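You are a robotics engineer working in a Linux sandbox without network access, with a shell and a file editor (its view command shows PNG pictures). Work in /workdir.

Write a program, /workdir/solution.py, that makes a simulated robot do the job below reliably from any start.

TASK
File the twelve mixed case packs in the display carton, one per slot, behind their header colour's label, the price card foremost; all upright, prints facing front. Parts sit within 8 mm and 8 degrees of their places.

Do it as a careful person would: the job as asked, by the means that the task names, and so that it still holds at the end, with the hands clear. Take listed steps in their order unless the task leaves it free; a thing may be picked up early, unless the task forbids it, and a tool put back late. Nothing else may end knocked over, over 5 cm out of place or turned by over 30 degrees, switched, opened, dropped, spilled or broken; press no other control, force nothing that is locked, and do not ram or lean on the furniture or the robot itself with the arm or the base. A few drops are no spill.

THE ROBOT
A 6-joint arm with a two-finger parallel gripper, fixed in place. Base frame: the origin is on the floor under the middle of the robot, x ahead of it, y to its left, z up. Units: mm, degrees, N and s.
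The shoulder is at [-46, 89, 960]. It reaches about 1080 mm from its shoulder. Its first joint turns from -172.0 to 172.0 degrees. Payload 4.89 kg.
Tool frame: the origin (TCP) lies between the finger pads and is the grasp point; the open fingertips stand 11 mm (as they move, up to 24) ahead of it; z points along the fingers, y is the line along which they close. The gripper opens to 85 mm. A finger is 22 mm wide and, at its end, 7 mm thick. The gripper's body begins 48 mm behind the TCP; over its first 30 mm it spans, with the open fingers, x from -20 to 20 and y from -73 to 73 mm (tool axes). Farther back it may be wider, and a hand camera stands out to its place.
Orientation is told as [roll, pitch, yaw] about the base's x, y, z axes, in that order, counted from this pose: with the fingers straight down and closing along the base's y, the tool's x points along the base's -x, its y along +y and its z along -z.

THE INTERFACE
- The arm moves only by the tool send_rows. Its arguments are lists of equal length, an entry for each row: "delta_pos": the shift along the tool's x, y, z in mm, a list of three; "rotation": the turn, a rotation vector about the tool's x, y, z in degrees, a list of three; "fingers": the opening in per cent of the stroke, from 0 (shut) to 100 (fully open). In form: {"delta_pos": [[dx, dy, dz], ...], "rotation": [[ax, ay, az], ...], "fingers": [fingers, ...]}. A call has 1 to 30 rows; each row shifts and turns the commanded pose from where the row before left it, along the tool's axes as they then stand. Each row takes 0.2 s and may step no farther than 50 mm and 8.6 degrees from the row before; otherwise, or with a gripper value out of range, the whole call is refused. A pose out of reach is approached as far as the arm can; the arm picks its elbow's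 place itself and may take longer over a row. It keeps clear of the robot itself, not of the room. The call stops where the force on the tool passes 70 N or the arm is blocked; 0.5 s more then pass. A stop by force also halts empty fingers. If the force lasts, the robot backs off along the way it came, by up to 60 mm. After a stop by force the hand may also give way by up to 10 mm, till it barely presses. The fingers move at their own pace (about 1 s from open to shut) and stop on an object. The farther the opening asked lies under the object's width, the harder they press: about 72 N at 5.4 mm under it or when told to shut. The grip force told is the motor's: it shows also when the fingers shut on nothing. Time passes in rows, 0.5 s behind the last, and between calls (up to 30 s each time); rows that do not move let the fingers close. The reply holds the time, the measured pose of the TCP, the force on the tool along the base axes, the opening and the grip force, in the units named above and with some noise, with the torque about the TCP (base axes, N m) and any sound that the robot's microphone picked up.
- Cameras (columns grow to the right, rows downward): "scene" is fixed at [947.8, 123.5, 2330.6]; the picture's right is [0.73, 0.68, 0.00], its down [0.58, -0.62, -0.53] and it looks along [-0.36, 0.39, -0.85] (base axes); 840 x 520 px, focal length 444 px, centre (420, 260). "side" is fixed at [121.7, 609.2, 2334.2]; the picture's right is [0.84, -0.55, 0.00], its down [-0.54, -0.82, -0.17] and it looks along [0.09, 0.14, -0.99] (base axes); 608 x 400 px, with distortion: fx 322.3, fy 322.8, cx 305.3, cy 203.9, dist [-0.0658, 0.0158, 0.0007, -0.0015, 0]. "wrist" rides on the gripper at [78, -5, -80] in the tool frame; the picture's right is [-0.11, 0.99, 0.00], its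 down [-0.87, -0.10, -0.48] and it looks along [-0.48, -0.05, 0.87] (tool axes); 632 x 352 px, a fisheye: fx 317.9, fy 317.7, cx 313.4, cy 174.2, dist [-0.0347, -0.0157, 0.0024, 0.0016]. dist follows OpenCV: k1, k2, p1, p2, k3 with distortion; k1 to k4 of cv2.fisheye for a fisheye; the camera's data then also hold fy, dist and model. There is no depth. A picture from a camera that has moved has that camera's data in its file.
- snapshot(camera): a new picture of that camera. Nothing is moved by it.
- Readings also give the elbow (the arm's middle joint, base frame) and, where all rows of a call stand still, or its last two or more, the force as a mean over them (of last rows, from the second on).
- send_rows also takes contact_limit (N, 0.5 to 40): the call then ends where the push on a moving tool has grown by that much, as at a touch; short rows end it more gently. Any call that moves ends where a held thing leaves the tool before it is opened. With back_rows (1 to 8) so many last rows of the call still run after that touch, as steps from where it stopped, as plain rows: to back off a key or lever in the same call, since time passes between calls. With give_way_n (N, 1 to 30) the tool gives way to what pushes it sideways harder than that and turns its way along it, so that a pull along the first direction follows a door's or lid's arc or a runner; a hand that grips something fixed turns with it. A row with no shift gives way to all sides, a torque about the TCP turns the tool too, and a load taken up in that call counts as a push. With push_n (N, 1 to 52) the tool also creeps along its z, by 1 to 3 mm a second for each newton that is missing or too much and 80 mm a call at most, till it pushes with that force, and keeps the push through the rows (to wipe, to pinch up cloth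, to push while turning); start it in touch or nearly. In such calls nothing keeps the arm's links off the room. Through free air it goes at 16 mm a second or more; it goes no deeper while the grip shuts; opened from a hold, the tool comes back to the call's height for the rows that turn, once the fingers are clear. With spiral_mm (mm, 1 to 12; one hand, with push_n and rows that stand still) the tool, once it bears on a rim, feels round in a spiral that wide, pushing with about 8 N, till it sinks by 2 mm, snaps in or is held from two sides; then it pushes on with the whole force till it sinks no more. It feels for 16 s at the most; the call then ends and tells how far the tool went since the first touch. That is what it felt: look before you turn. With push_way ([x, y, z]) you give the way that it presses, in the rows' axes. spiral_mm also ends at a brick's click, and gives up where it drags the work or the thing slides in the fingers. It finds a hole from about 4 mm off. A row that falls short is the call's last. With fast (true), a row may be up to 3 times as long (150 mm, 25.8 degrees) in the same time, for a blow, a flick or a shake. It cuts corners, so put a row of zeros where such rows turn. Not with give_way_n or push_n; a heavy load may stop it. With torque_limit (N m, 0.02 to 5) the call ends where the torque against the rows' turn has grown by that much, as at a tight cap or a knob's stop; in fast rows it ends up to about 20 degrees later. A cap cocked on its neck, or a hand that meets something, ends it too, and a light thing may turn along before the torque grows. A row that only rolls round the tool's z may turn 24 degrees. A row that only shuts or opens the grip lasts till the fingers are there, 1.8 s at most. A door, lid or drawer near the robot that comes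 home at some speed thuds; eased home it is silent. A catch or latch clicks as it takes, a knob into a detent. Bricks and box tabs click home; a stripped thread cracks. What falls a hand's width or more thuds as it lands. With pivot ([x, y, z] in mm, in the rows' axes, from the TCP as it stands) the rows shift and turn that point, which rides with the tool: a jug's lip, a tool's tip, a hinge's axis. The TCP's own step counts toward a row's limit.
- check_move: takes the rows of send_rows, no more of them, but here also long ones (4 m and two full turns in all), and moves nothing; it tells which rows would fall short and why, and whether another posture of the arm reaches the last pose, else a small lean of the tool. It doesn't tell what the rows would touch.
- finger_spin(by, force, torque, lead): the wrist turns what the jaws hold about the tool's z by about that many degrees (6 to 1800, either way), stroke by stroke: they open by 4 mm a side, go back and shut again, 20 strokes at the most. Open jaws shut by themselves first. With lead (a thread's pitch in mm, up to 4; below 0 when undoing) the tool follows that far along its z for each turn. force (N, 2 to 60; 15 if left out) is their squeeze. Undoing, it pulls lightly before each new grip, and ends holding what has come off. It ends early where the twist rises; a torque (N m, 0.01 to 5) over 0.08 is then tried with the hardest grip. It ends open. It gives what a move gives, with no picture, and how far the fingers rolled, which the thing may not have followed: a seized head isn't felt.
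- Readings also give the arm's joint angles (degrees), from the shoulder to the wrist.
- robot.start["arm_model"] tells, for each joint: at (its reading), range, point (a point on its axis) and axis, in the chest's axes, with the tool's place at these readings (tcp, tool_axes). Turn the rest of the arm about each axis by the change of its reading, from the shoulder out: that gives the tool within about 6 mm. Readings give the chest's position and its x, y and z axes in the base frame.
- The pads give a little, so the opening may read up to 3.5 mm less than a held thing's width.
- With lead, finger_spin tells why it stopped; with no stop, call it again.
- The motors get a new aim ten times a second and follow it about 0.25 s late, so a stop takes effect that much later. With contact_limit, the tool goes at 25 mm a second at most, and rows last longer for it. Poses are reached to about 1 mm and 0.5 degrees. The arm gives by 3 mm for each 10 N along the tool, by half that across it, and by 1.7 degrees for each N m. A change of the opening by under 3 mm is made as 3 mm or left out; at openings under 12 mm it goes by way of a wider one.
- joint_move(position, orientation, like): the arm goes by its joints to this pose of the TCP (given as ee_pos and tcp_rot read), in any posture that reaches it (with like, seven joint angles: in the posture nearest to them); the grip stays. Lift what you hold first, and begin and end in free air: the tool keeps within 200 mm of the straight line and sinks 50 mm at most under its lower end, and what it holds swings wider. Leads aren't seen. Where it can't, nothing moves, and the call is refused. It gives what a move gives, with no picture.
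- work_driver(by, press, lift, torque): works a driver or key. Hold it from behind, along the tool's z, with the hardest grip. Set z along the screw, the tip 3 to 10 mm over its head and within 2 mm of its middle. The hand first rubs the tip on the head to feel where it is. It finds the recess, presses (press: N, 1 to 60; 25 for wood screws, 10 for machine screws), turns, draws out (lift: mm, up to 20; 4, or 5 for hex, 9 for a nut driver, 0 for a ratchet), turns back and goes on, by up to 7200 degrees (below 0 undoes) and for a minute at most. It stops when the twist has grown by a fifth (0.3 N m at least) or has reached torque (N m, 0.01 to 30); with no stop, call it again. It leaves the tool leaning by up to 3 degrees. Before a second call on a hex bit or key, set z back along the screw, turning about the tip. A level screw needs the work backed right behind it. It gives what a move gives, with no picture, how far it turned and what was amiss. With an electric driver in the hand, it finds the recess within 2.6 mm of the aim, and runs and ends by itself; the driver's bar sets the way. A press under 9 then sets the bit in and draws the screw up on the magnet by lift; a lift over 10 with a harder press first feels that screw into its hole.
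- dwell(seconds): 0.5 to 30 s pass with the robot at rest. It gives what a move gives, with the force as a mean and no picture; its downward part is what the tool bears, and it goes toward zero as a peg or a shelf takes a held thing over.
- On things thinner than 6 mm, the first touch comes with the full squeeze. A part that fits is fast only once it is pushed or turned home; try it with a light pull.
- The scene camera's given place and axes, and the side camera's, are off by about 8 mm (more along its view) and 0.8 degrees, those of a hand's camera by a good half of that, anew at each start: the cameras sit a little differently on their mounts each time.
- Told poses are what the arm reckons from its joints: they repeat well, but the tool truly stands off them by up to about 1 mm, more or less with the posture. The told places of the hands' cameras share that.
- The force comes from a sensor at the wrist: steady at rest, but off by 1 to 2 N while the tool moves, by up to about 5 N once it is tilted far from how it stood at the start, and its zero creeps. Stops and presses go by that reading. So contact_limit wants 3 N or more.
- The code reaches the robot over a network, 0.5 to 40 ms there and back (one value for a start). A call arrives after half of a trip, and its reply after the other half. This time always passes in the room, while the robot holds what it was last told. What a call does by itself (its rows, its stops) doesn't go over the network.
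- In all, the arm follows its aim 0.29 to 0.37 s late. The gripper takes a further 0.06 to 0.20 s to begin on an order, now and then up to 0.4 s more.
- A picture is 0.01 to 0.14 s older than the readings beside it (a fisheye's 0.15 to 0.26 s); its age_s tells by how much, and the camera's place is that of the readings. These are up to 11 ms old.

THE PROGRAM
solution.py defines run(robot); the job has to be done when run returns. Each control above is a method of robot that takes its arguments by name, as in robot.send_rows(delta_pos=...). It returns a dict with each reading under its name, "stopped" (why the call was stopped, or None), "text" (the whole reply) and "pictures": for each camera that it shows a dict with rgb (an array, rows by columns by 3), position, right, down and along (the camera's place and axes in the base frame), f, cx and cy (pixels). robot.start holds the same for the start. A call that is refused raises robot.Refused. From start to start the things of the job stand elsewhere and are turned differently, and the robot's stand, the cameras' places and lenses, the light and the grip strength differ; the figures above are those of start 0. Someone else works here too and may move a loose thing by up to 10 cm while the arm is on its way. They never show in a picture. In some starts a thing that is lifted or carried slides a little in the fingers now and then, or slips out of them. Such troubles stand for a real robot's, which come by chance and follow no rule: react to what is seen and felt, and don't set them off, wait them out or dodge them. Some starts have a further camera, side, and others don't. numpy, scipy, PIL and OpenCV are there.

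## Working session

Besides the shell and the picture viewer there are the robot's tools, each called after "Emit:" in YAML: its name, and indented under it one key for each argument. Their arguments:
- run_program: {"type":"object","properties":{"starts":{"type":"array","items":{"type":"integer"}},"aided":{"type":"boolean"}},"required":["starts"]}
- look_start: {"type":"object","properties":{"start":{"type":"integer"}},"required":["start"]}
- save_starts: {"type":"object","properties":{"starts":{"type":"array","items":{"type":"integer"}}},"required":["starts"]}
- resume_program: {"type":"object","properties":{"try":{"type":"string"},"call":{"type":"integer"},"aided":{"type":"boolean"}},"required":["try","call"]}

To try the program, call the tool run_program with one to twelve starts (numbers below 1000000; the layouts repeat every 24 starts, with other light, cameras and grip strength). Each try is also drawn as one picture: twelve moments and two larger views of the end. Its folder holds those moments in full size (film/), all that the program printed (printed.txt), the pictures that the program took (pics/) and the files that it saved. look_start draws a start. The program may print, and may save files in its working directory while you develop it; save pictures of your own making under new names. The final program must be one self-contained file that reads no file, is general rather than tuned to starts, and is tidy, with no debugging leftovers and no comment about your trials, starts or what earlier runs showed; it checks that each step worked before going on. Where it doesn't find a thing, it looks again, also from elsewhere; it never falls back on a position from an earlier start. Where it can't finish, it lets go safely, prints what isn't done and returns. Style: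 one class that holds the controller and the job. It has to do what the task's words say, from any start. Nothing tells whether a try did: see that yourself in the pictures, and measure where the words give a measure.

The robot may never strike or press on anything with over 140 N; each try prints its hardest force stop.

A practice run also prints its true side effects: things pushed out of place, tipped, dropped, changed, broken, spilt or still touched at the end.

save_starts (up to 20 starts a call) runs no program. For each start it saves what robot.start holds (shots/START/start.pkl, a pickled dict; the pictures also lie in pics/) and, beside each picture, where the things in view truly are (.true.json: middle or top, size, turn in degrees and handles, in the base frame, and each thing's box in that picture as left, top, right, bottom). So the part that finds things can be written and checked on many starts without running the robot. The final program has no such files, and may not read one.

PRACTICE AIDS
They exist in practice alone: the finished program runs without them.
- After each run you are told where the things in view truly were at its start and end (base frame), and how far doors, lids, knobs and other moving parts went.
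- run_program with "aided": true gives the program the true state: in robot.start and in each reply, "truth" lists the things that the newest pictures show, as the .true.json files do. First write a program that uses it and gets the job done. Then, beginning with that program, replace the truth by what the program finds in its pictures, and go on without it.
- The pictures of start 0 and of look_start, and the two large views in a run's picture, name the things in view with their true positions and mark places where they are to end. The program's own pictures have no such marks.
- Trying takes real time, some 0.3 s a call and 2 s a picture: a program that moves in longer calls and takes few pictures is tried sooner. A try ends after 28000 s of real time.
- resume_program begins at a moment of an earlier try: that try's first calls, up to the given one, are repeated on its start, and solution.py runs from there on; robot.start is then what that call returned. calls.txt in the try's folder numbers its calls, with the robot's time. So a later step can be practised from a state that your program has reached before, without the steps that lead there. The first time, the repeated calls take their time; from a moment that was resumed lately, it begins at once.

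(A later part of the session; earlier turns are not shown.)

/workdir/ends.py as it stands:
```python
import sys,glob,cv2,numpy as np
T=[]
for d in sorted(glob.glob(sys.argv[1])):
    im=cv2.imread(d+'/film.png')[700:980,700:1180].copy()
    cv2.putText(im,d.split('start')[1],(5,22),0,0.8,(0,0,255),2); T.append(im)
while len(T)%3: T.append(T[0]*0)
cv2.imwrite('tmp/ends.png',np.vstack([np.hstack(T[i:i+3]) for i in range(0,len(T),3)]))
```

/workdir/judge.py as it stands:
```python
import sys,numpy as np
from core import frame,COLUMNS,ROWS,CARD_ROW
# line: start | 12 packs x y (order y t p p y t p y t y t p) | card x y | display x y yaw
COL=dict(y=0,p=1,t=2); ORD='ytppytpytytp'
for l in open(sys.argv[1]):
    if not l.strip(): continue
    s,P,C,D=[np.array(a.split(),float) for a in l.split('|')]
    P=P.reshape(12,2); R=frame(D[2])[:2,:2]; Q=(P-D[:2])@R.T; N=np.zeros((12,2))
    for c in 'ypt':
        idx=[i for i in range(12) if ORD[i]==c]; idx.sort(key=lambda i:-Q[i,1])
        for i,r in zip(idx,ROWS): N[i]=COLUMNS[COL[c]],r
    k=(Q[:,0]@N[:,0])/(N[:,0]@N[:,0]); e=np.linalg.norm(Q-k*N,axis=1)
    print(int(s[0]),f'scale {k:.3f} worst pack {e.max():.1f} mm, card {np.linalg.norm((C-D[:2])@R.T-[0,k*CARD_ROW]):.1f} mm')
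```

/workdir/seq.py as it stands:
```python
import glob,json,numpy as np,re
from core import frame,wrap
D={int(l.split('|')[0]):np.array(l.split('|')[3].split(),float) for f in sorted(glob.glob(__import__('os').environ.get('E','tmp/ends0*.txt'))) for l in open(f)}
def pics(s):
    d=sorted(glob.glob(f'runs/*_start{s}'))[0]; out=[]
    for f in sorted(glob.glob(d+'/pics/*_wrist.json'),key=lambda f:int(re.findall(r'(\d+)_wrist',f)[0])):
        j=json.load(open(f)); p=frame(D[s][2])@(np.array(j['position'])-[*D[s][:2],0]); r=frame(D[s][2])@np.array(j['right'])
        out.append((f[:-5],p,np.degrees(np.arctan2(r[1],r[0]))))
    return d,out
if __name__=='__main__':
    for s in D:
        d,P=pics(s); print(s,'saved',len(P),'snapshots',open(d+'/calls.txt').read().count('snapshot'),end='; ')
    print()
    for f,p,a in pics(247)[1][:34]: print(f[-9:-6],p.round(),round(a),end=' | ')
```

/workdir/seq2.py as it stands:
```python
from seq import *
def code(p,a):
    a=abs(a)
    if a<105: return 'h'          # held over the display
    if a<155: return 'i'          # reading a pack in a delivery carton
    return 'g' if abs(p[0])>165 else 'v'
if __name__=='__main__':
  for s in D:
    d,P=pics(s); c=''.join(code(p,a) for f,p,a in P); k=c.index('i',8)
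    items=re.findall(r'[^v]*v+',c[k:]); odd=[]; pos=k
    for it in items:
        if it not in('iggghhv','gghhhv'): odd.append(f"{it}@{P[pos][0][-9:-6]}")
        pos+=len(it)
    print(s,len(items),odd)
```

Emit:
run_program:
  starts: [984001,984027,984053,984079,984105,984131,984157,984183,984209,984235,984261,984287]

```text
start 984001: the program ran to its end; ended at 1133 s after 604 calls; force stops 0; side effects: none; picture: runs/063_start984001/film.png
truly, at the start (base frame, mm): yellow-topped case pack middle [273.0, 850.0, 863.0], turned 49.0 degrees; teal-topped case pack middle [248.0, 872.0, 863.0], turned 49.0 degrees; pink-topped case pack middle [223.0, 894.0, 863.0], turned 49.0 degrees; pink-topped case pack middle [762.0, 390.0, 863.0], turned -137.0 degrees; yellow-topped case pack middle [784.0, 366.0, 863.0], turned -137.0 degrees; teal-topped case pack middle [349.0, 786.0, 863.0], turned 49.0 degrees; pink-topped case pack middle [693.0, 463.0, 863.0], turned -137.0 degrees; yellow-topped case pack middle [715.0, 439.0, 863.0], turned -137.0 degrees; teal-topped case pack middle [297.0, 829.0, 863.0], turned 49.0 degrees; yellow-topped case pack middle [322.0, 808.0, 863.0], turned 49.0 degrees; teal-topped case pack middle [738.0, 415.0, 863.0], turned -137.0 degrees; pink-topped case pack middle [807.0, 343.0, 863.0], turned -137.0 degrees; price card middle [688.0, 349.0, 793.0], turned -47.0 degrees
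truly, at the end (base frame, mm): yellow-topped case pack middle [402.0, 659.0, 863.0], turned -35.0 degrees; teal-topped case pack middle [561.0, 517.0, 863.0], turned -36.0 degrees; pink-topped case pack middle [489.0, 601.0, 863.0], turned -35.0 degrees; pink-topped case pack middle [509.0, 627.0, 863.0], turned -36.0 degrees; yellow-topped case pack middle [385.0, 638.0, 863.0], turned -36.0 degrees; teal-topped case pack middle [597.0, 568.0, 863.0], turned -35.0 degrees; pink-topped case pack middle [527.0, 652.0, 863.0], turned -36.0 degrees; yellow-topped case pack middle [440.0, 714.0, 863.0], turned -35.0 degrees; teal-topped case pack middle [579.0, 543.0, 863.0], turned -35.0 degrees; yellow-topped case pack middle [418.0, 684.0, 863.0], turned -35.0 degrees; teal-topped case pack middle [614.0, 593.0, 863.0], turned -35.0 degrees; pink-topped case pack middle [474.0, 578.0, 863.0], turned -35.0 degrees; price card middle [458.0, 556.0, 793.0], turned -35.0 degrees; display carton middle [494.0, 607.0, 772.0], turned -35.0 degrees
Everything is filed.

start 984027: the program ran to its end; ended at 1107 s after 619 calls; force stops 0; side effects: none; picture: runs/063_start984027/film.png
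truly, at the start (base frame, mm): yellow-topped case pack middle [185.0, 825.0, 874.0], turned 54.0 degrees; teal-topped case pack middle [756.0, 335.0, 874.0], turned 53.0 degrees; pink-topped case pack middle [785.0, 313.0, 874.0], turned 53.0 degrees; pink-topped case pack middle [244.0, 782.0, 874.0], turned 54.0 degrees; yellow-topped case pack middle [274.0, 760.0, 874.0], turned 54.0 degrees; teal-topped case pack middle [156.0, 846.0, 874.0], turned 54.0 degrees; pink-topped case pack middle [698.0, 380.0, 874.0], turned -127.0 degrees; yellow-topped case pack middle [215.0, 803.0, 874.0], turned -126.0 degrees; teal-topped case pack middle [641.0, 424.0, 874.0], turned -127.0 degrees; yellow-topped case pack middle [728.0, 357.0, 874.0], turned -127.0 degrees; teal-topped case pack middle [670.0, 402.0, 874.0], turned -127.0 degrees; pink-topped case pack middle [303.0, 739.0, 874.0], turned -126.0 degrees; price card middle [661.0, 295.0, 796.0], turned -37.0 degrees; display carton middle [475.0, 570.0, 773.0], turned -39.0 degrees
truly, at the end (base frame, mm): yellow-topped case pack middle [359.0, 613.0, 874.0], turned -39.0 degrees; teal-topped case pack middle [537.0, 461.0, 874.0], turned -39.0 degrees; pink-topped case pack middle [445.0, 535.0, 874.0], turned -39.0 degrees; pink-topped case pack middle [469.0, 565.0, 874.0], turned -39.0 degrees; yellow-topped case pack middle [402.0, 667.0, 874.0], turned -39.0 degrees; teal-topped case pack middle [559.0, 486.0, 874.0], turned -39.0 degrees; pink-topped case pack middle [511.0, 615.0, 874.0], turned -39.0 degrees; yellow-topped case pack middle [379.0, 637.0, 874.0], turned -39.0 degrees; teal-topped case pack middle [605.0, 545.0, 874.0], turned -39.0 degrees; yellow-topped case pack middle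 [419.0, 688.0, 874.0], turned -39.0 degrees; teal-topped case pack middle [581.0, 513.0, 874.0], turned -39.0 degrees; pink-topped case pack middle [493.0, 593.0, 874.0], turned -39.0 degrees; price card middle [430.0, 515.0, 796.0], turned -39.0 degrees; display carton middle [475.0, 570.0, 773.0], turned -39.0 degrees
Everything is filed.

start 984053: the program ran to its end; ended at 1050 s after 570 calls; force stops 0; side effects: none; picture: runs/063_start984053/film.png
truly, at the start (base frame, mm): yellow-topped case pack middle [228.0, 763.0, 876.0], turned 45.0 degrees; teal-topped case pack middle [177.0, 815.0, 876.0], turned 45.0 degrees; pink-topped case pack middle [765.0, 307.0, 876.0], turned -132.0 degrees; pink-topped case pack middle [151.0, 841.0, 876.0], turned 45.0 degrees; yellow-topped case pack middle [202.0, 789.0, 876.0], turned 45.0 degrees; teal-topped case pack middle [684.0, 380.0, 876.0], turned -132.0 degrees; pink-topped case pack middle [280.0, 711.0, 876.0], turned 45.0 degrees; yellow-topped case pack middle [658.0, 404.0, 876.0], turned -132.0 degrees; teal-topped case pack middle [255.0, 737.0, 876.0], turned 45.0 degrees; yellow-topped case pack middle [739.0, 330.0, 876.0], turned -132.0 degrees; teal-topped case pack middle [713.0, 355.0, 876.0], turned -132.0 degrees; pink-topped case pack middle [631.0, 428.0, 876.0], turned -132.0 degrees; price card middle [641.0, 298.0, 798.0], turned -42.0 degrees; display carton middle [456.0, 563.0, 775.0], turned -42.0 degrees; delivery carton middle [199.0, 765.0, 775.0], turned -45.0 degrees
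truly, at the end (base frame, mm): yellow-topped case pack middle [386.0, 658.0, 876.0], turned -42.0 degrees; teal-topped case pack middle [513.0, 450.0, 876.0], turned -42.0 degrees; pink-topped case pack middle [425.0, 530.0, 876.0], turned -42.0 degrees; pink-topped case pack middle [450.0, 556.0, 876.0], turned -42.0 degrees; yellow-topped case pack middle [366.0, 637.0, 876.0], turned -42.0 degrees; teal-topped case pack middle [580.0, 526.0, 876.0], turned -42.0 degrees; pink-topped case pack middle [475.0, 584.0, 876.0], turned -42.0 degrees; yellow-topped case pack middle [407.0, 685.0, 876.0], turned -42.0 degrees; teal-topped case pack middle [536.0, 478.0, 876.0], turned -42.0 degrees; yellow-topped case pack middle [342.0, 613.0, 876.0], turned -42.0 degrees; teal-topped case pack middle [561.0, 506.0, 876.0], turned -42.0 degrees; pink-topped case pack middle [499.0, 610.0, 876.0], turned -42.0 degrees; price card middle [409.0, 511.0, 798.0], turned -42.0 degrees; display carton middle [456.0, 563.0, 775.0], turned -42.0 degrees
Everything is filed.

start 984079: the program ran to its end; ended at 1414 s after 762 calls; force stops 0; side effects: none; picture: runs/063_start984079/film.png
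truly, at the start (base frame, mm): yellow-topped case pack middle [822.0, 233.0, 890.0], turned -134.0 degrees; teal-topped case pack middle [412.0, 673.0, 890.0], turned 43.0 degrees; pink-topped case pack middle [769.0, 284.0, 890.0], turned -134.0 degrees; pink-topped case pack middle [742.0, 309.0, 890.0], turned -134.0 degrees; yellow-topped case pack middle [361.0, 726.0, 890.0], turned 43.0 degrees; teal-topped case pack middle [437.0, 646.0, 890.0], turned 43.0 degrees; pink-topped case pack middle [849.0, 207.0, 890.0], turned -134.0 degrees; yellow-topped case pack middle [387.0, 699.0, 890.0], turned 43.0 degrees; teal-topped case pack middle [311.0, 779.0, 890.0], turned 43.0 degrees; yellow-topped case pack middle [796.0, 258.0, 890.0], turned -134.0 degrees; teal-topped case pack middle [875.0, 181.0, 890.0], turned -134.0 degrees; pink-topped case pack middle [336.0, 752.0, 890.0], turned 43.0 degrees; price card middle [748.0, 177.0, 812.0], turned -44.0 degrees
truly, at the end (base frame, mm): yellow-topped case pack middle [524.0, 574.0, 890.0], turned -46.0 degrees; teal-topped case pack middle [683.0, 397.0, 890.0], turned -46.0 degrees; pink-topped case pack middle [602.0, 484.0, 890.0], turned -46.0 degrees; pink-topped case pack middle [631.0, 512.0, 890.0], turned -46.0 degrees; yellow-topped case pack middle [474.0, 526.0, 890.0], turned -46.0 degrees; teal-topped case pack middle [708.0, 421.0, 890.0], turned -46.0 degrees; pink-topped case pack middle [554.0, 440.0, 890.0], turned -46.0 degrees; yellow-topped case pack middle [498.0, 546.0, 890.0], turned -46.0 degrees; teal-topped case pack middle [658.0, 374.0, 890.0], turned -46.0 degrees; yellow-topped case pack middle [549.0, 598.0, 890.0], turned -46.0 degrees; teal-topped case pack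 middle [637.0, 355.0, 890.0], turned -46.0 degrees; pink-topped case pack middle [582.0, 464.0, 890.0], turned -46.0 degrees; price card middle [533.0, 420.0, 812.0], turned -46.0 degrees; display carton middle [585.0, 468.0, 789.0], turned -46.0 degrees
Everything is filed.

start 984105: the program ran to its end; ended at 1033 s after 566 calls; force stops 0; side effects: none; picture: runs/063_start984105/film.png
truly, at the start (base frame, mm): yellow-topped case pack middle [858.0, 280.0, 878.0], turned -137.0 degrees; teal-topped case pack middle [312.0, 804.0, 878.0], turned 40.0 degrees; pink-topped case pack middle [810.0, 332.0, 878.0], turned -137.0 degrees; pink-topped case pack middle [361.0, 745.0, 878.0], turned 40.0 degrees; yellow-topped case pack middle [384.0, 718.0, 878.0], turned 40.0 degrees; teal-topped case pack middle [761.0, 383.0, 878.0], turned -137.0 degrees; pink-topped case pack middle [293.0, 827.0, 878.0], turned 40.0 degrees; yellow-topped case pack middle [406.0, 691.0, 878.0], turned 40.0 degrees; teal-topped case pack middle [790.0, 353.0, 878.0], turned -137.0 degrees; yellow-topped case pack middle [882.0, 254.0, 878.0], turned -137.0 degrees; teal-topped case pack middle [338.0, 773.0, 878.0], turned 40.0 degrees; pink-topped case pack middle [838.0, 301.0, 878.0], turned -137.0 degrees; price card middle [760.0, 256.0, 803.0], turned -47.0 degrees; delivery carton middle [333.0, 749.0, 780.0], turned -50.0 degrees
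truly, at the end (base frame, mm): yellow-topped case pack middle [499.0, 607.0, 878.0], turned -50.0 degrees; teal-topped case pack middle [619.0, 409.0, 878.0], turned -50.0 degrees; pink-topped case pack middle [621.0, 561.0, 878.0], turned -50.0 degrees; pink-topped case pack middle [572.0, 518.0, 878.0], turned -50.0 degrees; yellow-topped case pack middle [525.0, 627.0, 878.0], turned -50.0 degrees; teal-topped case pack middle [694.0, 474.0, 878.0], turned -50.0 degrees; pink-topped case pack middle [547.0, 496.0, 878.0], turned -50.0 degrees; yellow-topped case pack middle [549.0, 647.0, 878.0], turned -50.0 degrees; teal-topped case pack middle [669.0, 453.0, 878.0], turned -50.0 degrees; yellow-topped case pack middle [473.0, 584.0, 878.0], turned -50.0 degrees; teal-topped case pack middle [645.0, 431.0, 878.0], turned -50.0 degrees; pink-topped case pack middle [596.0, 540.0, 878.0], turned -50.0 degrees; price card middle [527.0, 481.0, 803.0], turned -50.0 degrees; display carton middle [579.0, 525.0, 780.0], turned -50.0 degrees; delivery carton middle [333.0, 749.0, 780.0], turned -50.0 degrees
Everything is filed.

start 984131: the program ran to its end; ended at 1413 s after 779 calls; force stops 0; side effects: none; picture: runs/063_start984131/film.png
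truly, at the start (base frame, mm): yellow-topped case pack middle [393.0, 761.0, 884.0], turned -145.0 degrees; teal-topped case pack middle [357.0, 813.0, 884.0], turned 35.0 degrees; pink-topped case pack middle [417.0, 728.0, 884.0], turned 35.0 degrees; pink-topped case pack middle [337.0, 841.0, 884.0], turned -145.0 degrees; yellow-topped case pack middle [377.0, 784.0, 884.0], turned 35.0 degrees; teal-topped case pack middle [433.0, 705.0, 884.0], turned 35.0 degrees; pink-topped case pack middle [855.0, 319.0, 884.0], turned 39.0 degrees; yellow-topped case pack middle [829.0, 351.0, 884.0], turned 39.0 degrees; teal-topped case pack middle [899.0, 266.0, 884.0], turned -141.0 degrees; yellow-topped case pack middle [784.0, 405.0, 884.0], turned 39.0 degrees; teal-topped case pack middle [811.0, 373.0, 884.0], turned -141.0 degrees; pink-topped case pack middle [877.0, 293.0, 884.0], turned 39.0 degrees; price card middle [776.0, 281.0, 810.0], turned -51.0 degrees; display carton middle [609.0, 547.0, 788.0], turned -41.0 degrees
truly, at the end (base frame, mm): yellow-topped case pack middle [522.0, 617.0, 884.0], turned -42.0 degrees; teal-topped case pack middle [688.0, 469.0, 884.0], turned -42.0 degrees; pink-topped case pack middle [626.0, 566.0, 884.0], turned -42.0 degrees; pink-topped case pack middle [606.0, 543.0, 884.0], turned -42.0 degrees; yellow-topped case pack middle [501.0, 593.0, 884.0], turned -42.0 degrees; teal-topped case pack middle [707.0, 491.0, 884.0], turned -42.0 degrees; pink-topped case pack middle [649.0, 594.0, 884.0], turned -42.0 degrees; yellow-topped case pack middle [540.0, 637.0, 884.0], turned -41.0 degrees; teal-topped case pack middle [665.0, 444.0, 884.0], turned -42.0 degrees; yellow-topped case pack middle [564.0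, 664.0, 884.0], turned -42.0 degrees; teal-topped case pack middle [731.0, 516.0, 884.0], turned -42.0 degrees; pink-topped case pack middle [584.0, 518.0, 884.0], turned -42.0 degrees; price card middle [565.0, 496.0, 810.0], turned -42.0 degrees; display carton middle [609.0, 547.0, 788.0], turned -41.0 degrees; delivery carton middle [828.0, 323.0, 788.0], turned -51.0 degrees
Everything is filed.

start 984157: the program ran to its end; ended at 1263 s after 670 calls; force stops 0; side effects: none; picture: runs/063_start984157/film.png
truly, at the start (base frame, mm): yellow-topped case pack middle [230.0, 743.0, 875.0], turned 51.0 degrees; teal-topped case pack middle [290.0, 694.0, 875.0], turned 51.0 degrees; pink-topped case pack middle [318.0, 672.0, 875.0], turned -129.0 degrees; pink-topped case pack middle [202.0, 765.0, 875.0], turned 51.0 degrees; yellow-topped case pack middle [345.0, 650.0, 875.0], turned 51.0 degrees; teal-topped case pack middle [263.0, 716.0, 875.0], turned -129.0 degrees; pink-topped case pack middle [745.0, 254.0, 875.0], turned 51.0 degrees; yellow-topped case pack middle [689.0, 298.0, 875.0], turned -129.0 degrees; teal-topped case pack middle [712.0, 280.0, 875.0], turned -129.0 degrees; yellow-topped case pack middle [795.0, 214.0, 875.0], turned 51.0 degrees; teal-topped case pack middle [767.0, 236.0, 875.0], turned -129.0 degrees; pink-topped case pack middle [656.0, 325.0, 875.0], turned -129.0 degrees; price card middle [674.0, 199.0, 799.0], turned -39.0 degrees; delivery carton middle [262.0, 693.0, 777.0], turned -39.0 degrees
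truly, at the end (base frame, mm): yellow-topped case pack middle [398.0, 546.0, 875.0], turned -37.0 degrees; teal-topped case pack middle [598.0, 436.0, 875.0], turned -37.0 degrees; pink-topped case pack middle [485.0, 473.0, 875.0], turned -37.0 degrees; pink-topped case pack middle [471.0, 451.0, 875.0], turned -37.0 degrees; yellow-topped case pack middle [415.0, 566.0, 875.0], turned -37.0 degrees; teal-topped case pack middle [577.0, 406.0, 875.0], turned -37.0 degrees; pink-topped case pack middle [511.0, 506.0, 875.0], turned -37.0 degrees; yellow-topped case pack middle [439.0, 600.0, 875.0], turned -37.0 degrees; teal-topped case pack middle [621.0, 464.0, 875.0], turned -37.0 degrees; yellow-topped case pack middle [379.0, 519.0, 875.0], turned -37.0 degrees; teal-topped case pack middle [558.0, 380.0, 875.0], turned -37.0 degrees; pink-topped case pack middle [527.0, 529.0, 875.0], turned -37.0 degrees; price card middle [450.0, 426.0, 799.0], turned -37.0 degrees; display carton middle [493.0, 482.0, 777.0], turned -37.0 degrees
Everything is filed.

start 984183: the program ran to its end; ended at 1030 s after 555 calls; force stops 0; side effects: none; picture: runs/063_start984183/film.png
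truly, at the start (base frame, mm): yellow-topped case pack middle [155.0, 864.0, 863.0], turned 55.0 degrees; teal-topped case pack middle [268.0, 784.0, 863.0], turned 55.0 degrees; pink-topped case pack middle [738.0, 379.0, 863.0], turned -133.0 degrees; pink-topped case pack middle [291.0, 767.0, 863.0], turned 55.0 degrees; yellow-topped case pack middle [209.0, 826.0, 863.0], turned 55.0 degrees; teal-topped case pack middle [241.0, 803.0, 863.0], turned 55.0 degrees; pink-topped case pack middle [665.0, 448.0, 863.0], turned -133.0 degrees; yellow-topped case pack middle [645.0, 467.0, 863.0], turned -133.0 degrees; teal-topped case pack middle [718.0, 398.0, 863.0], turned -133.0 degrees; yellow-topped case pack middle [767.0, 352.0, 863.0], turned -133.0 degrees; teal-topped case pack middle [186.0, 842.0, 863.0], turned 55.0 degrees; pink-topped case pack middle [690.0, 425.0, 863.0], turned -133.0 degrees; price card middle [647.0, 351.0, 791.0], turned -43.0 degrees; delivery carton middle [692.0, 399.0, 770.0], turned -43.0 degrees
truly, at the end (base frame, mm): yellow-topped case pack middle [364.0, 657.0, 863.0], turned -50.0 degrees; teal-topped case pack middle [525.0, 512.0, 863.0], turned -50.0 degrees; pink-topped case pack middle [408.0, 555.0, 863.0], turned -50.0 degrees; pink-topped case pack middle [434.0, 575.0, 863.0], turned -50.0 degrees; yellow-topped case pack middle [385.0, 674.0, 863.0], turned -50.0 degrees; teal-topped case pack middle [498.0, 490.0, 863.0], turned -50.0 degrees; pink-topped case pack middle [481.0, 616.0, 863.0], turned -50.0 degrees; yellow-topped case pack middle [408.0, 693.0, 863.0], turned -50.0 degrees; teal-topped case pack middle [550.0, 534.0, 863.0], turned -50.0 degrees; yellow-topped case pack middle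 [337.0, 634.0, 863.0], turned -50.0 degrees; teal-topped case pack middle [476.0, 470.0, 863.0], turned -50.0 degrees; pink-topped case pack middle [458.0, 594.0, 863.0], turned -50.0 degrees; price card middle [387.0, 536.0, 791.0], turned -50.0 degrees; display carton middle [437.0, 578.0, 770.0], turned -50.0 degrees; delivery carton middle [215.0, 800.0, 770.0], turned -35.0 degrees
Everything is filed.

start 984209: the program ran to its end; ended at 1111 s after 595 calls; force stops 0; side effects: none; picture: runs/063_start984209/film.png
truly, at the start (base frame, mm): yellow-topped case pack middle [227.0, 805.0, 874.0], turned 40.0 degrees; teal-topped case pack middle [249.0, 778.0, 874.0], turned 40.0 degrees; pink-topped case pack middle [809.0, 239.0, 874.0], turned -135.0 degrees; pink-topped case pack middle [293.0, 725.0, 874.0], turned 40.0 degrees; yellow-topped case pack middle [688.0, 362.0, 874.0], turned 44.0 degrees; teal-topped case pack middle [717.0, 332.0, 874.0], turned -136.0 degrees; pink-topped case pack middle [765.0, 283.0, 874.0], turned 45.0 degrees; yellow-topped case pack middle [337.0, 672.0, 874.0], turned 40.0 degrees; teal-topped case pack middle [276.0, 746.0, 874.0], turned 40.0 degrees; yellow-topped case pack middle [737.0, 313.0, 874.0], turned 44.0 degrees; teal-topped case pack middle [785.0, 263.0, 874.0], turned -136.0 degrees; pink-topped case pack middle [315.0, 699.0, 874.0], turned -140.0 degrees; price card middle [690.0, 238.0, 800.0], turned -46.0 degrees; display carton middle [515.0, 515.0, 778.0], turned -36.0 degrees; delivery carton middle [738.0, 285.0, 778.0], turned -46.0 degrees
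truly, at the end (base frame, mm): yellow-topped case pack middle [401.0, 545.0, 874.0], turned -36.0 degrees; teal-topped case pack middle [598.0, 440.0, 874.0], turned -36.0 degrees; pink-topped case pack middle [494.0, 485.0, 874.0], turned -36.0 degrees; pink-topped case pack middle [512.0, 511.0, 874.0], turned -36.0 degrees; yellow-topped case pack middle [460.0, 626.0, 874.0], turned -36.0 degrees; teal-topped case pack middle [637.0, 495.0, 874.0], turned -36.0 degrees; pink-topped case pack middle [551.0, 565.0, 874.0], turned -36.0 degrees; yellow-topped case pack middle [421.0, 576.0, 874.0], turned -36.0 degrees; teal-topped case pack middle [617.0, 465.0, 874.0], turned -36.0 degrees; yellow-topped case pack middle [438.0, 595.0, 874.0], turned -36.0 degrees; teal-topped case pack middle [584.0, 418.0, 874.0], turned -36.0 degrees; pink-topped case pack middle [528.0, 532.0, 874.0], turned -36.0 degrees; price card middle [476.0, 460.0, 800.0], turned -36.0 degrees; display carton middle [515.0, 515.0, 778.0], turned -36.0 degrees
Everything is filed.

start 984235: the program ran to its end; ended at 1111 s after 626 calls; force stops 0; side effects: none; picture: runs/063_start984235/film.png
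truly, at the start (base frame, mm): yellow-topped case pack middle [860.0, 202.0, 862.0], turned -143.0 degrees; teal-topped case pack middle [884.0, 171.0, 862.0], turned -143.0 degrees; pink-topped case pack middle [422.0, 672.0, 862.0], turned 38.0 degrees; pink-topped case pack middle [442.0, 646.0, 862.0], turned 38.0 degrees; yellow-topped case pack middle [919.0, 124.0, 862.0], turned 37.0 degrees; teal-topped case pack middle [482.0, 595.0, 862.0], turned 38.0 degrees; pink-topped case pack middle [462.0, 621.0, 862.0], turned -142.0 degrees; yellow-topped case pack middle [845.0, 224.0, 862.0], turned -143.0 degrees; teal-topped case pack middle [385.0, 719.0, 862.0], turned 38.0 degrees; yellow-topped case pack middle [825.0, 250.0, 862.0], turned 37.0 degrees; teal-topped case pack middle [900.0, 150.0, 862.0], turned -143.0 degrees; pink-topped case pack middle [401.0, 698.0, 862.0], turned -142.0 degrees; price card middle [807.0, 138.0, 792.0], turned -53.0 degrees; display carton middle [602.0, 398.0, 772.0], turned -47.0 degrees; delivery carton middle [858.0, 176.0, 772.0], turned -53.0 degrees
truly, at the end (base frame, mm): yellow-topped case pack middle [525.0, 467.0, 862.0], turned -47.0 degrees; teal-topped case pack middle [715.0, 360.0, 862.0], turned -47.0 degrees; pink-topped case pack middle [595.0, 389.0, 862.0], turned -47.0 degrees; pink-topped case pack middle [621.0, 416.0, 862.0], turned -47.0 degrees; yellow-topped case pack middle [505.0, 449.0, 862.0], turned -47.0 degrees; teal-topped case pack middle [691.0, 338.0, 862.0], turned -46.0 degrees; pink-topped case pack middle [641.0, 436.0, 862.0], turned -47.0 degrees; yellow-topped case pack middle [549.0, 492.0, 862.0], turned -47.0 degrees; teal-topped case pack middle [667.0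, 314.0, 862.0], turned -47.0 degrees; yellow-topped case pack middle [566.0, 508.0, 862.0], turned -47.0 degrees; teal-topped case pack middle [648.0, 296.0, 862.0], turned -47.0 degrees; pink-topped case pack middle [574.0, 372.0, 862.0], turned -47.0 degrees; price card middle [556.0, 354.0, 792.0], turned -46.0 degrees; display carton middle [602.0, 398.0, 772.0], turned -47.0 degrees; delivery carton middle [420.0, 646.0, 772.0], turned -52.0 degrees
Everything is filed.

start 984261: the program ran to its end; ended at 1228 s after 654 calls; force stops 0; side effects: none; picture: runs/063_start984261/film.png
truly, at the start (base frame, mm): yellow-topped case pack middle [772.0, 288.0, 869.0], turned 51.0 degrees; teal-topped case pack middle [720.0, 330.0, 869.0], turned 51.0 degrees; pink-topped case pack middle [227.0, 733.0, 869.0], turned 33.0 degrees; pink-topped case pack middle [668.0, 372.0, 869.0], turned 51.0 degrees; yellow-topped case pack middle [642.0, 393.0, 869.0], turned 51.0 degrees; teal-topped case pack middle [264.0, 677.0, 869.0], turned 33.0 degrees; pink-topped case pack middle [282.0, 649.0, 869.0], turned -147.0 degrees; yellow-topped case pack middle [694.0, 351.0, 869.0], turned -129.0 degrees; teal-topped case pack middle [245.0, 705.0, 869.0], turned -147.0 degrees; yellow-topped case pack middle [208.0, 761.0, 869.0], turned -147.0 degrees; teal-topped case pack middle [190.0, 789.0, 869.0], turned -147.0 degrees; pink-topped case pack middle [746.0, 308.0, 869.0], turned -129.0 degrees; price card middle [657.0, 274.0, 798.0], turned -39.0 degrees; display carton middle [454.0, 512.0, 777.0], turned -47.0 degrees
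truly, at the end (base frame, mm): yellow-topped case pack middle [351.0, 562.0, 869.0], turned -47.0 degrees; teal-topped case pack middle [564.0, 470.0, 869.0], turned -47.0 degrees; pink-topped case pack middle [447.0, 505.0, 869.0], turned -47.0 degrees; pink-topped case pack middle [492.0, 546.0, 869.0], turned -47.0 degrees; yellow-topped case pack middle [419.0, 625.0, 869.0], turned -47.0 degrees; teal-topped case pack middle [545.0, 451.0, 869.0], turned -47.0 degrees; pink-topped case pack middle [477.0, 531.0, 869.0], turned -47.0 degrees; yellow-topped case pack middle [402.0, 610.0, 869.0], turned -47.0 degrees; teal-topped case pack middle [523.0, 431.0, 869.0], turned -47.0 degrees; yellow-topped case pack middle [374.0, 583.0, 869.0], turned -47.0 degrees; teal-topped case pack middle [498.0, 407.0, 869.0], turned -47.0 degrees; pink-topped case pack middle [426.0, 487.0, 869.0], turned -47.0 degrees; price card middle [407.0, 468.0, 798.0], turned -47.0 degrees; display carton middle [455.0, 513.0, 777.0], turned -47.0 degrees; delivery carton middle [223.0, 706.0, 777.0], turned -56.0 degrees
Everything is filed.

start 984287: the program ran to its end; ended at 1264 s after 712 calls; force stops 0; side effects: none; picture: runs/063_start984287/film.png
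truly, at the start (base frame, mm): yellow-topped case pack middle [392.0, 774.0, 860.0], turned 57.0 degrees; teal-topped case pack middle [364.0, 792.0, 860.0], turned 57.0 degrees; pink-topped case pack middle [420.0, 756.0, 860.0], turned 57.0 degrees; pink-topped case pack middle [853.0, 369.0, 860.0], turned -151.0 degrees; yellow-topped case pack middle [475.0, 720.0, 860.0], turned 57.0 degrees; teal-topped case pack middle [503.0, 702.0, 860.0], turned 57.0 degrees; pink-topped case pack middle [901.0, 282.0, 860.0], turned -151.0 degrees; yellow-topped case pack middle [917.0, 253.0, 860.0], turned -151.0 degrees; teal-topped case pack middle [885.0, 310.0, 860.0], turned -151.0 degrees; yellow-topped case pack middle [448.0, 738.0, 860.0], turned 57.0 degrees; teal-topped case pack middle [869.0, 340.0, 860.0], turned -151.0 degrees; pink-topped case pack middle [933.0, 224.0, 860.0], turned -151.0 degrees; price card middle [823.0, 254.0, 790.0], turned -61.0 degrees; display carton middle [646.0, 492.0, 769.0], turned -42.0 degrees
truly, at the end (base frame, mm): yellow-topped case pack middle [560.0, 554.0, 860.0], turned -41.0 degrees; teal-topped case pack middle [701.0, 395.0, 860.0], turned -42.0 degrees; pink-topped case pack middle [639.0, 483.0, 860.0], turned -42.0 degrees; pink-topped case pack middle [683.0, 535.0, 860.0], turned -42.0 degrees; yellow-topped case pack middle [605.0, 604.0, 860.0], turned -42.0 degrees; teal-topped case pack middle [717.0, 412.0, 860.0], turned -42.0 degrees; pink-topped case pack middle [662.0, 512.0, 860.0], turned -42.0 degrees; yellow-topped case pack middle [544.0, 534.0, 860.0], turned -42.0 degrees; teal-topped case pack middle [741.0, 442.0, 860.0], turned -42.0 degrees; yellow-topped case pack middle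 [583.0, 578.0, 860.0], turned -42.0 degrees; teal-topped case pack middle [759.0, 459.0, 860.0], turned -42.0 degrees; pink-topped case pack middle [622.0, 465.0, 860.0], turned -42.0 degrees; price card middle [603.0, 444.0, 790.0], turned -42.0 degrees; display carton middle [646.0, 492.0, 769.0], turned -42.0 degrees
Everything is filed.
```

```bash
cd /workdir && cmp solution.py good_v6.py && echo same && cat > tmp/ends063.txt <<'EOF'
984001|402 659 561 517 489 601 509 627 385 638 597 568 527 652 440 714 579 543 418 684 614 593 474 578|458 556|494 607 -35
984027|359 613 537 461 445 535 469 565 402 667 559 486 511 615 379 637 605 545 419 688 581 513 493 593|430 515|475 570 -39
984053|386 658 513 450 425 530 450 556 366 637 580 526 475 584 407 685 536 478 342 613 561 506 499 610|409 511|456 563 -42
984079|524 574 683 397 602 484 631 512 474 526 708 421 554 440 498 546 658 374 549 598 637 355 582 464|533 420|585 468 -46
984105|499 607 619 409 621 561 572 518 525 627 694 474 547 496 549 647 669 453 473 584 645 431 596 540|527 481|579 525 -50
984131|522 617 688 469 626 566 606 543 501 593 707 491 649 594 540 637 665 444 564 664 731 516 584 518|565 496|609 547 -41
984157|398 546 598 436 485 473 471 451 415 566 577 406 511 506 439 600 621 464 379 519 558 380 527 529|450 426|493 482 -37
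984183|364 657 525 512 408 555 434 575 385 674 498 490 481 616 408 693 550 534 337 634 476 470 458 594|387 536|437 578 -50
984209|401 545 598 440 494 485 512 511 460 626 637 495 551 565 421 576 617 465 438 595 584 418 528 532|476 460|515 515 -36
984235|525 467 715 360 595 389 621 416 505 449 691 338 641 436 549 492 667 314 566 508 648 296 574 372|556 354|602 398 -47
984261|351 562 564 470 447 505 492 546 419 625 545 451 477 531 402 610 523 431 374 583 498 407 426 487|407 468|455 513 -47
984287|560 554 701 395 639 483 683 535 605 604 717 412 662 512 544 534 741 442 583 578 759 459 622 465|603 444|646 492 -42
EOF
python3 judge.py tmp/ends063.txt; E=tmp/ends063.txt python3 seq2.py; python3 ends.py 'runs/063_*'; grep -nE 'truth|open\(|imwrite|\.save|pickle|DEBUG' solution.py; grep -n 'print(' solution.py
```

```text
same
984001 scale 0.984 worst pack 4.7 mm, card 2.5 mm
984027 scale 1.087 worst pack 4.5 mm, card 0.8 mm
984053 scale 1.083 worst pack 4.9 mm, card 1.4 mm
984079 scale 1.096 worst pack 5.1 mm, card 2.2 mm
984105 scale 1.051 worst pack 3.1 mm, card 1.3 mm
984131 scale 1.029 worst pack 5.6 mm, card 0.6 mm
984157 scale 1.048 worst pack 5.4 mm, card 1.6 mm
984183 scale 0.991 worst pack 4.2 mm, card 0.1 mm
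984209 scale 1.027 worst pack 5.0 mm, card 0.9 mm
984235 scale 0.969 worst pack 5.1 mm, card 0.9 mm
984261 scale 0.987 worst pack 5.5 mm, card 0.7 mm
984287 scale 0.974 worst pack 4.2 mm, card 0.2 mm
984001 13 ['iggghhhhhv@408']
984027 13 ['iggiiggghhv@431', 'iggiiggghhv@575']
984053 13 []
984079 13 ['iggghhhv@698']
984105 13 []
984131 13 ['igggiggghhv@056', 'iggghhhv@192', 'iggghhhv@750']
984157 13 ['iggghhhhv@311']
984183 13 []
984209 13 ['igggiggghhv@058', 'iggghhhhv@293']
984235 13 ['iggghhiggghhv@171', 'gghhhvv@252', 'hhhhvv@302', 'iggiiggghhv@334']
984261 13 ['iggghhhhhv@348']
984287 13 ['igggiiggghhv@447']
86:def footprint(x, y):
102:    return edge_points(strips + footprint(163.8, 79.6))
111:    return edge_points(strips + footprint(109.3, 73.4))
922:            print("Not done: nothing was filed.")
926:        print(f"Not filed: {', '.join(missing)}." if missing else "Everything is filed.")
937:            print(f"Stopped early: {error}.")
```

View /workdir/tmp/ends.png

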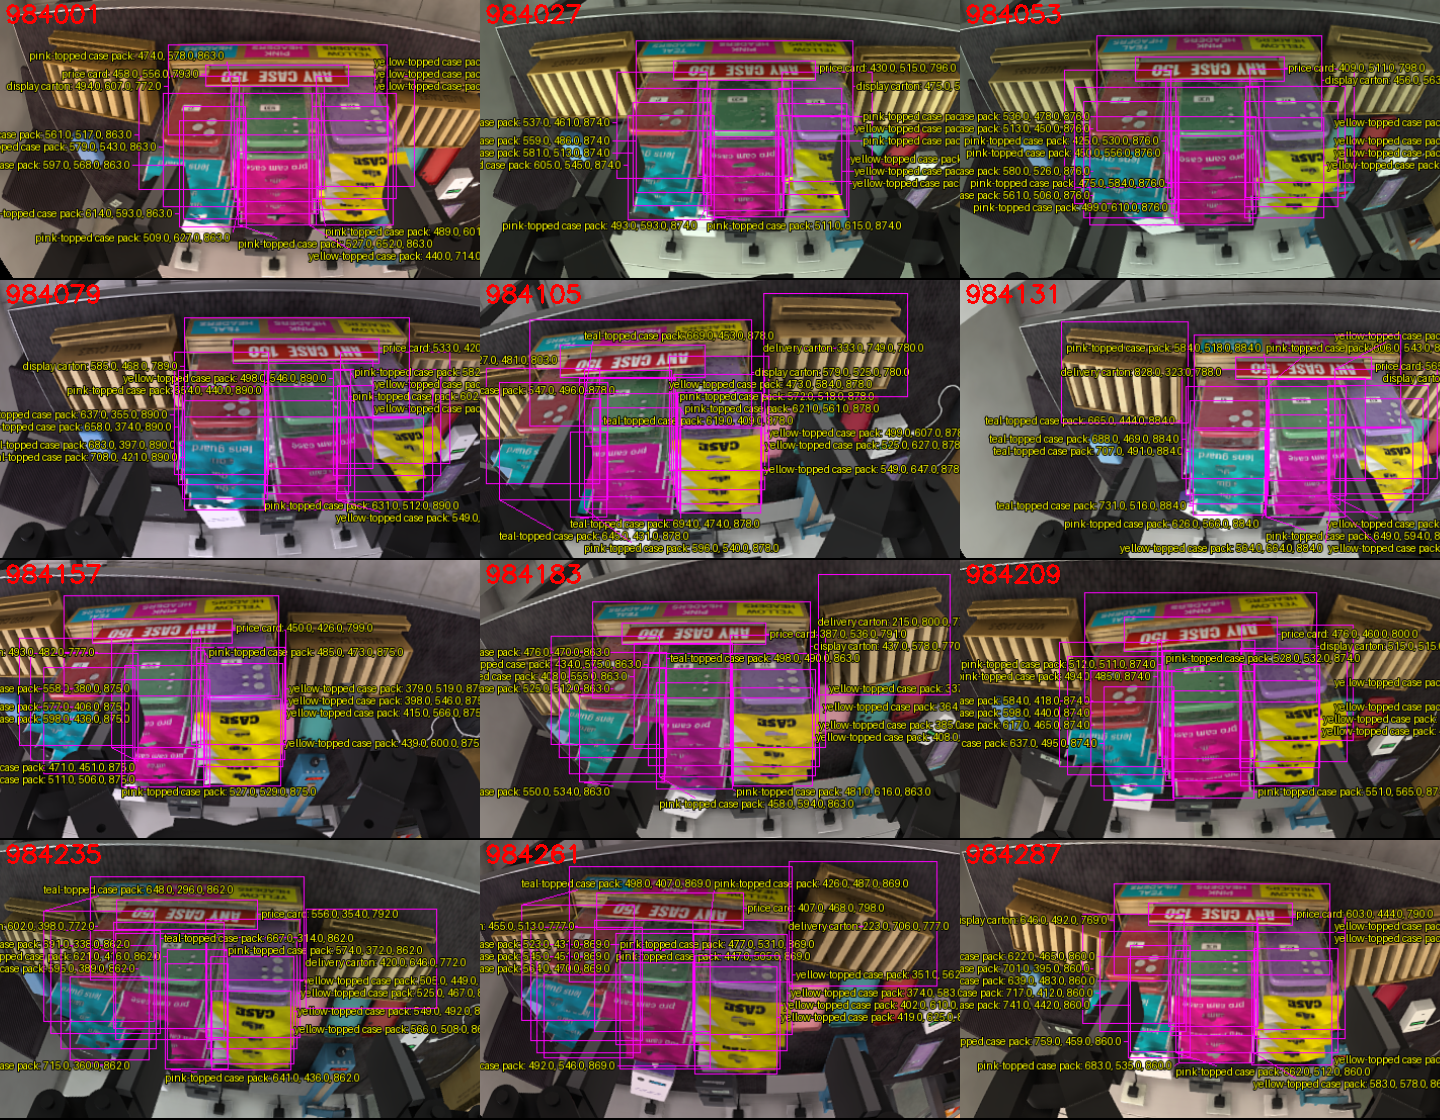

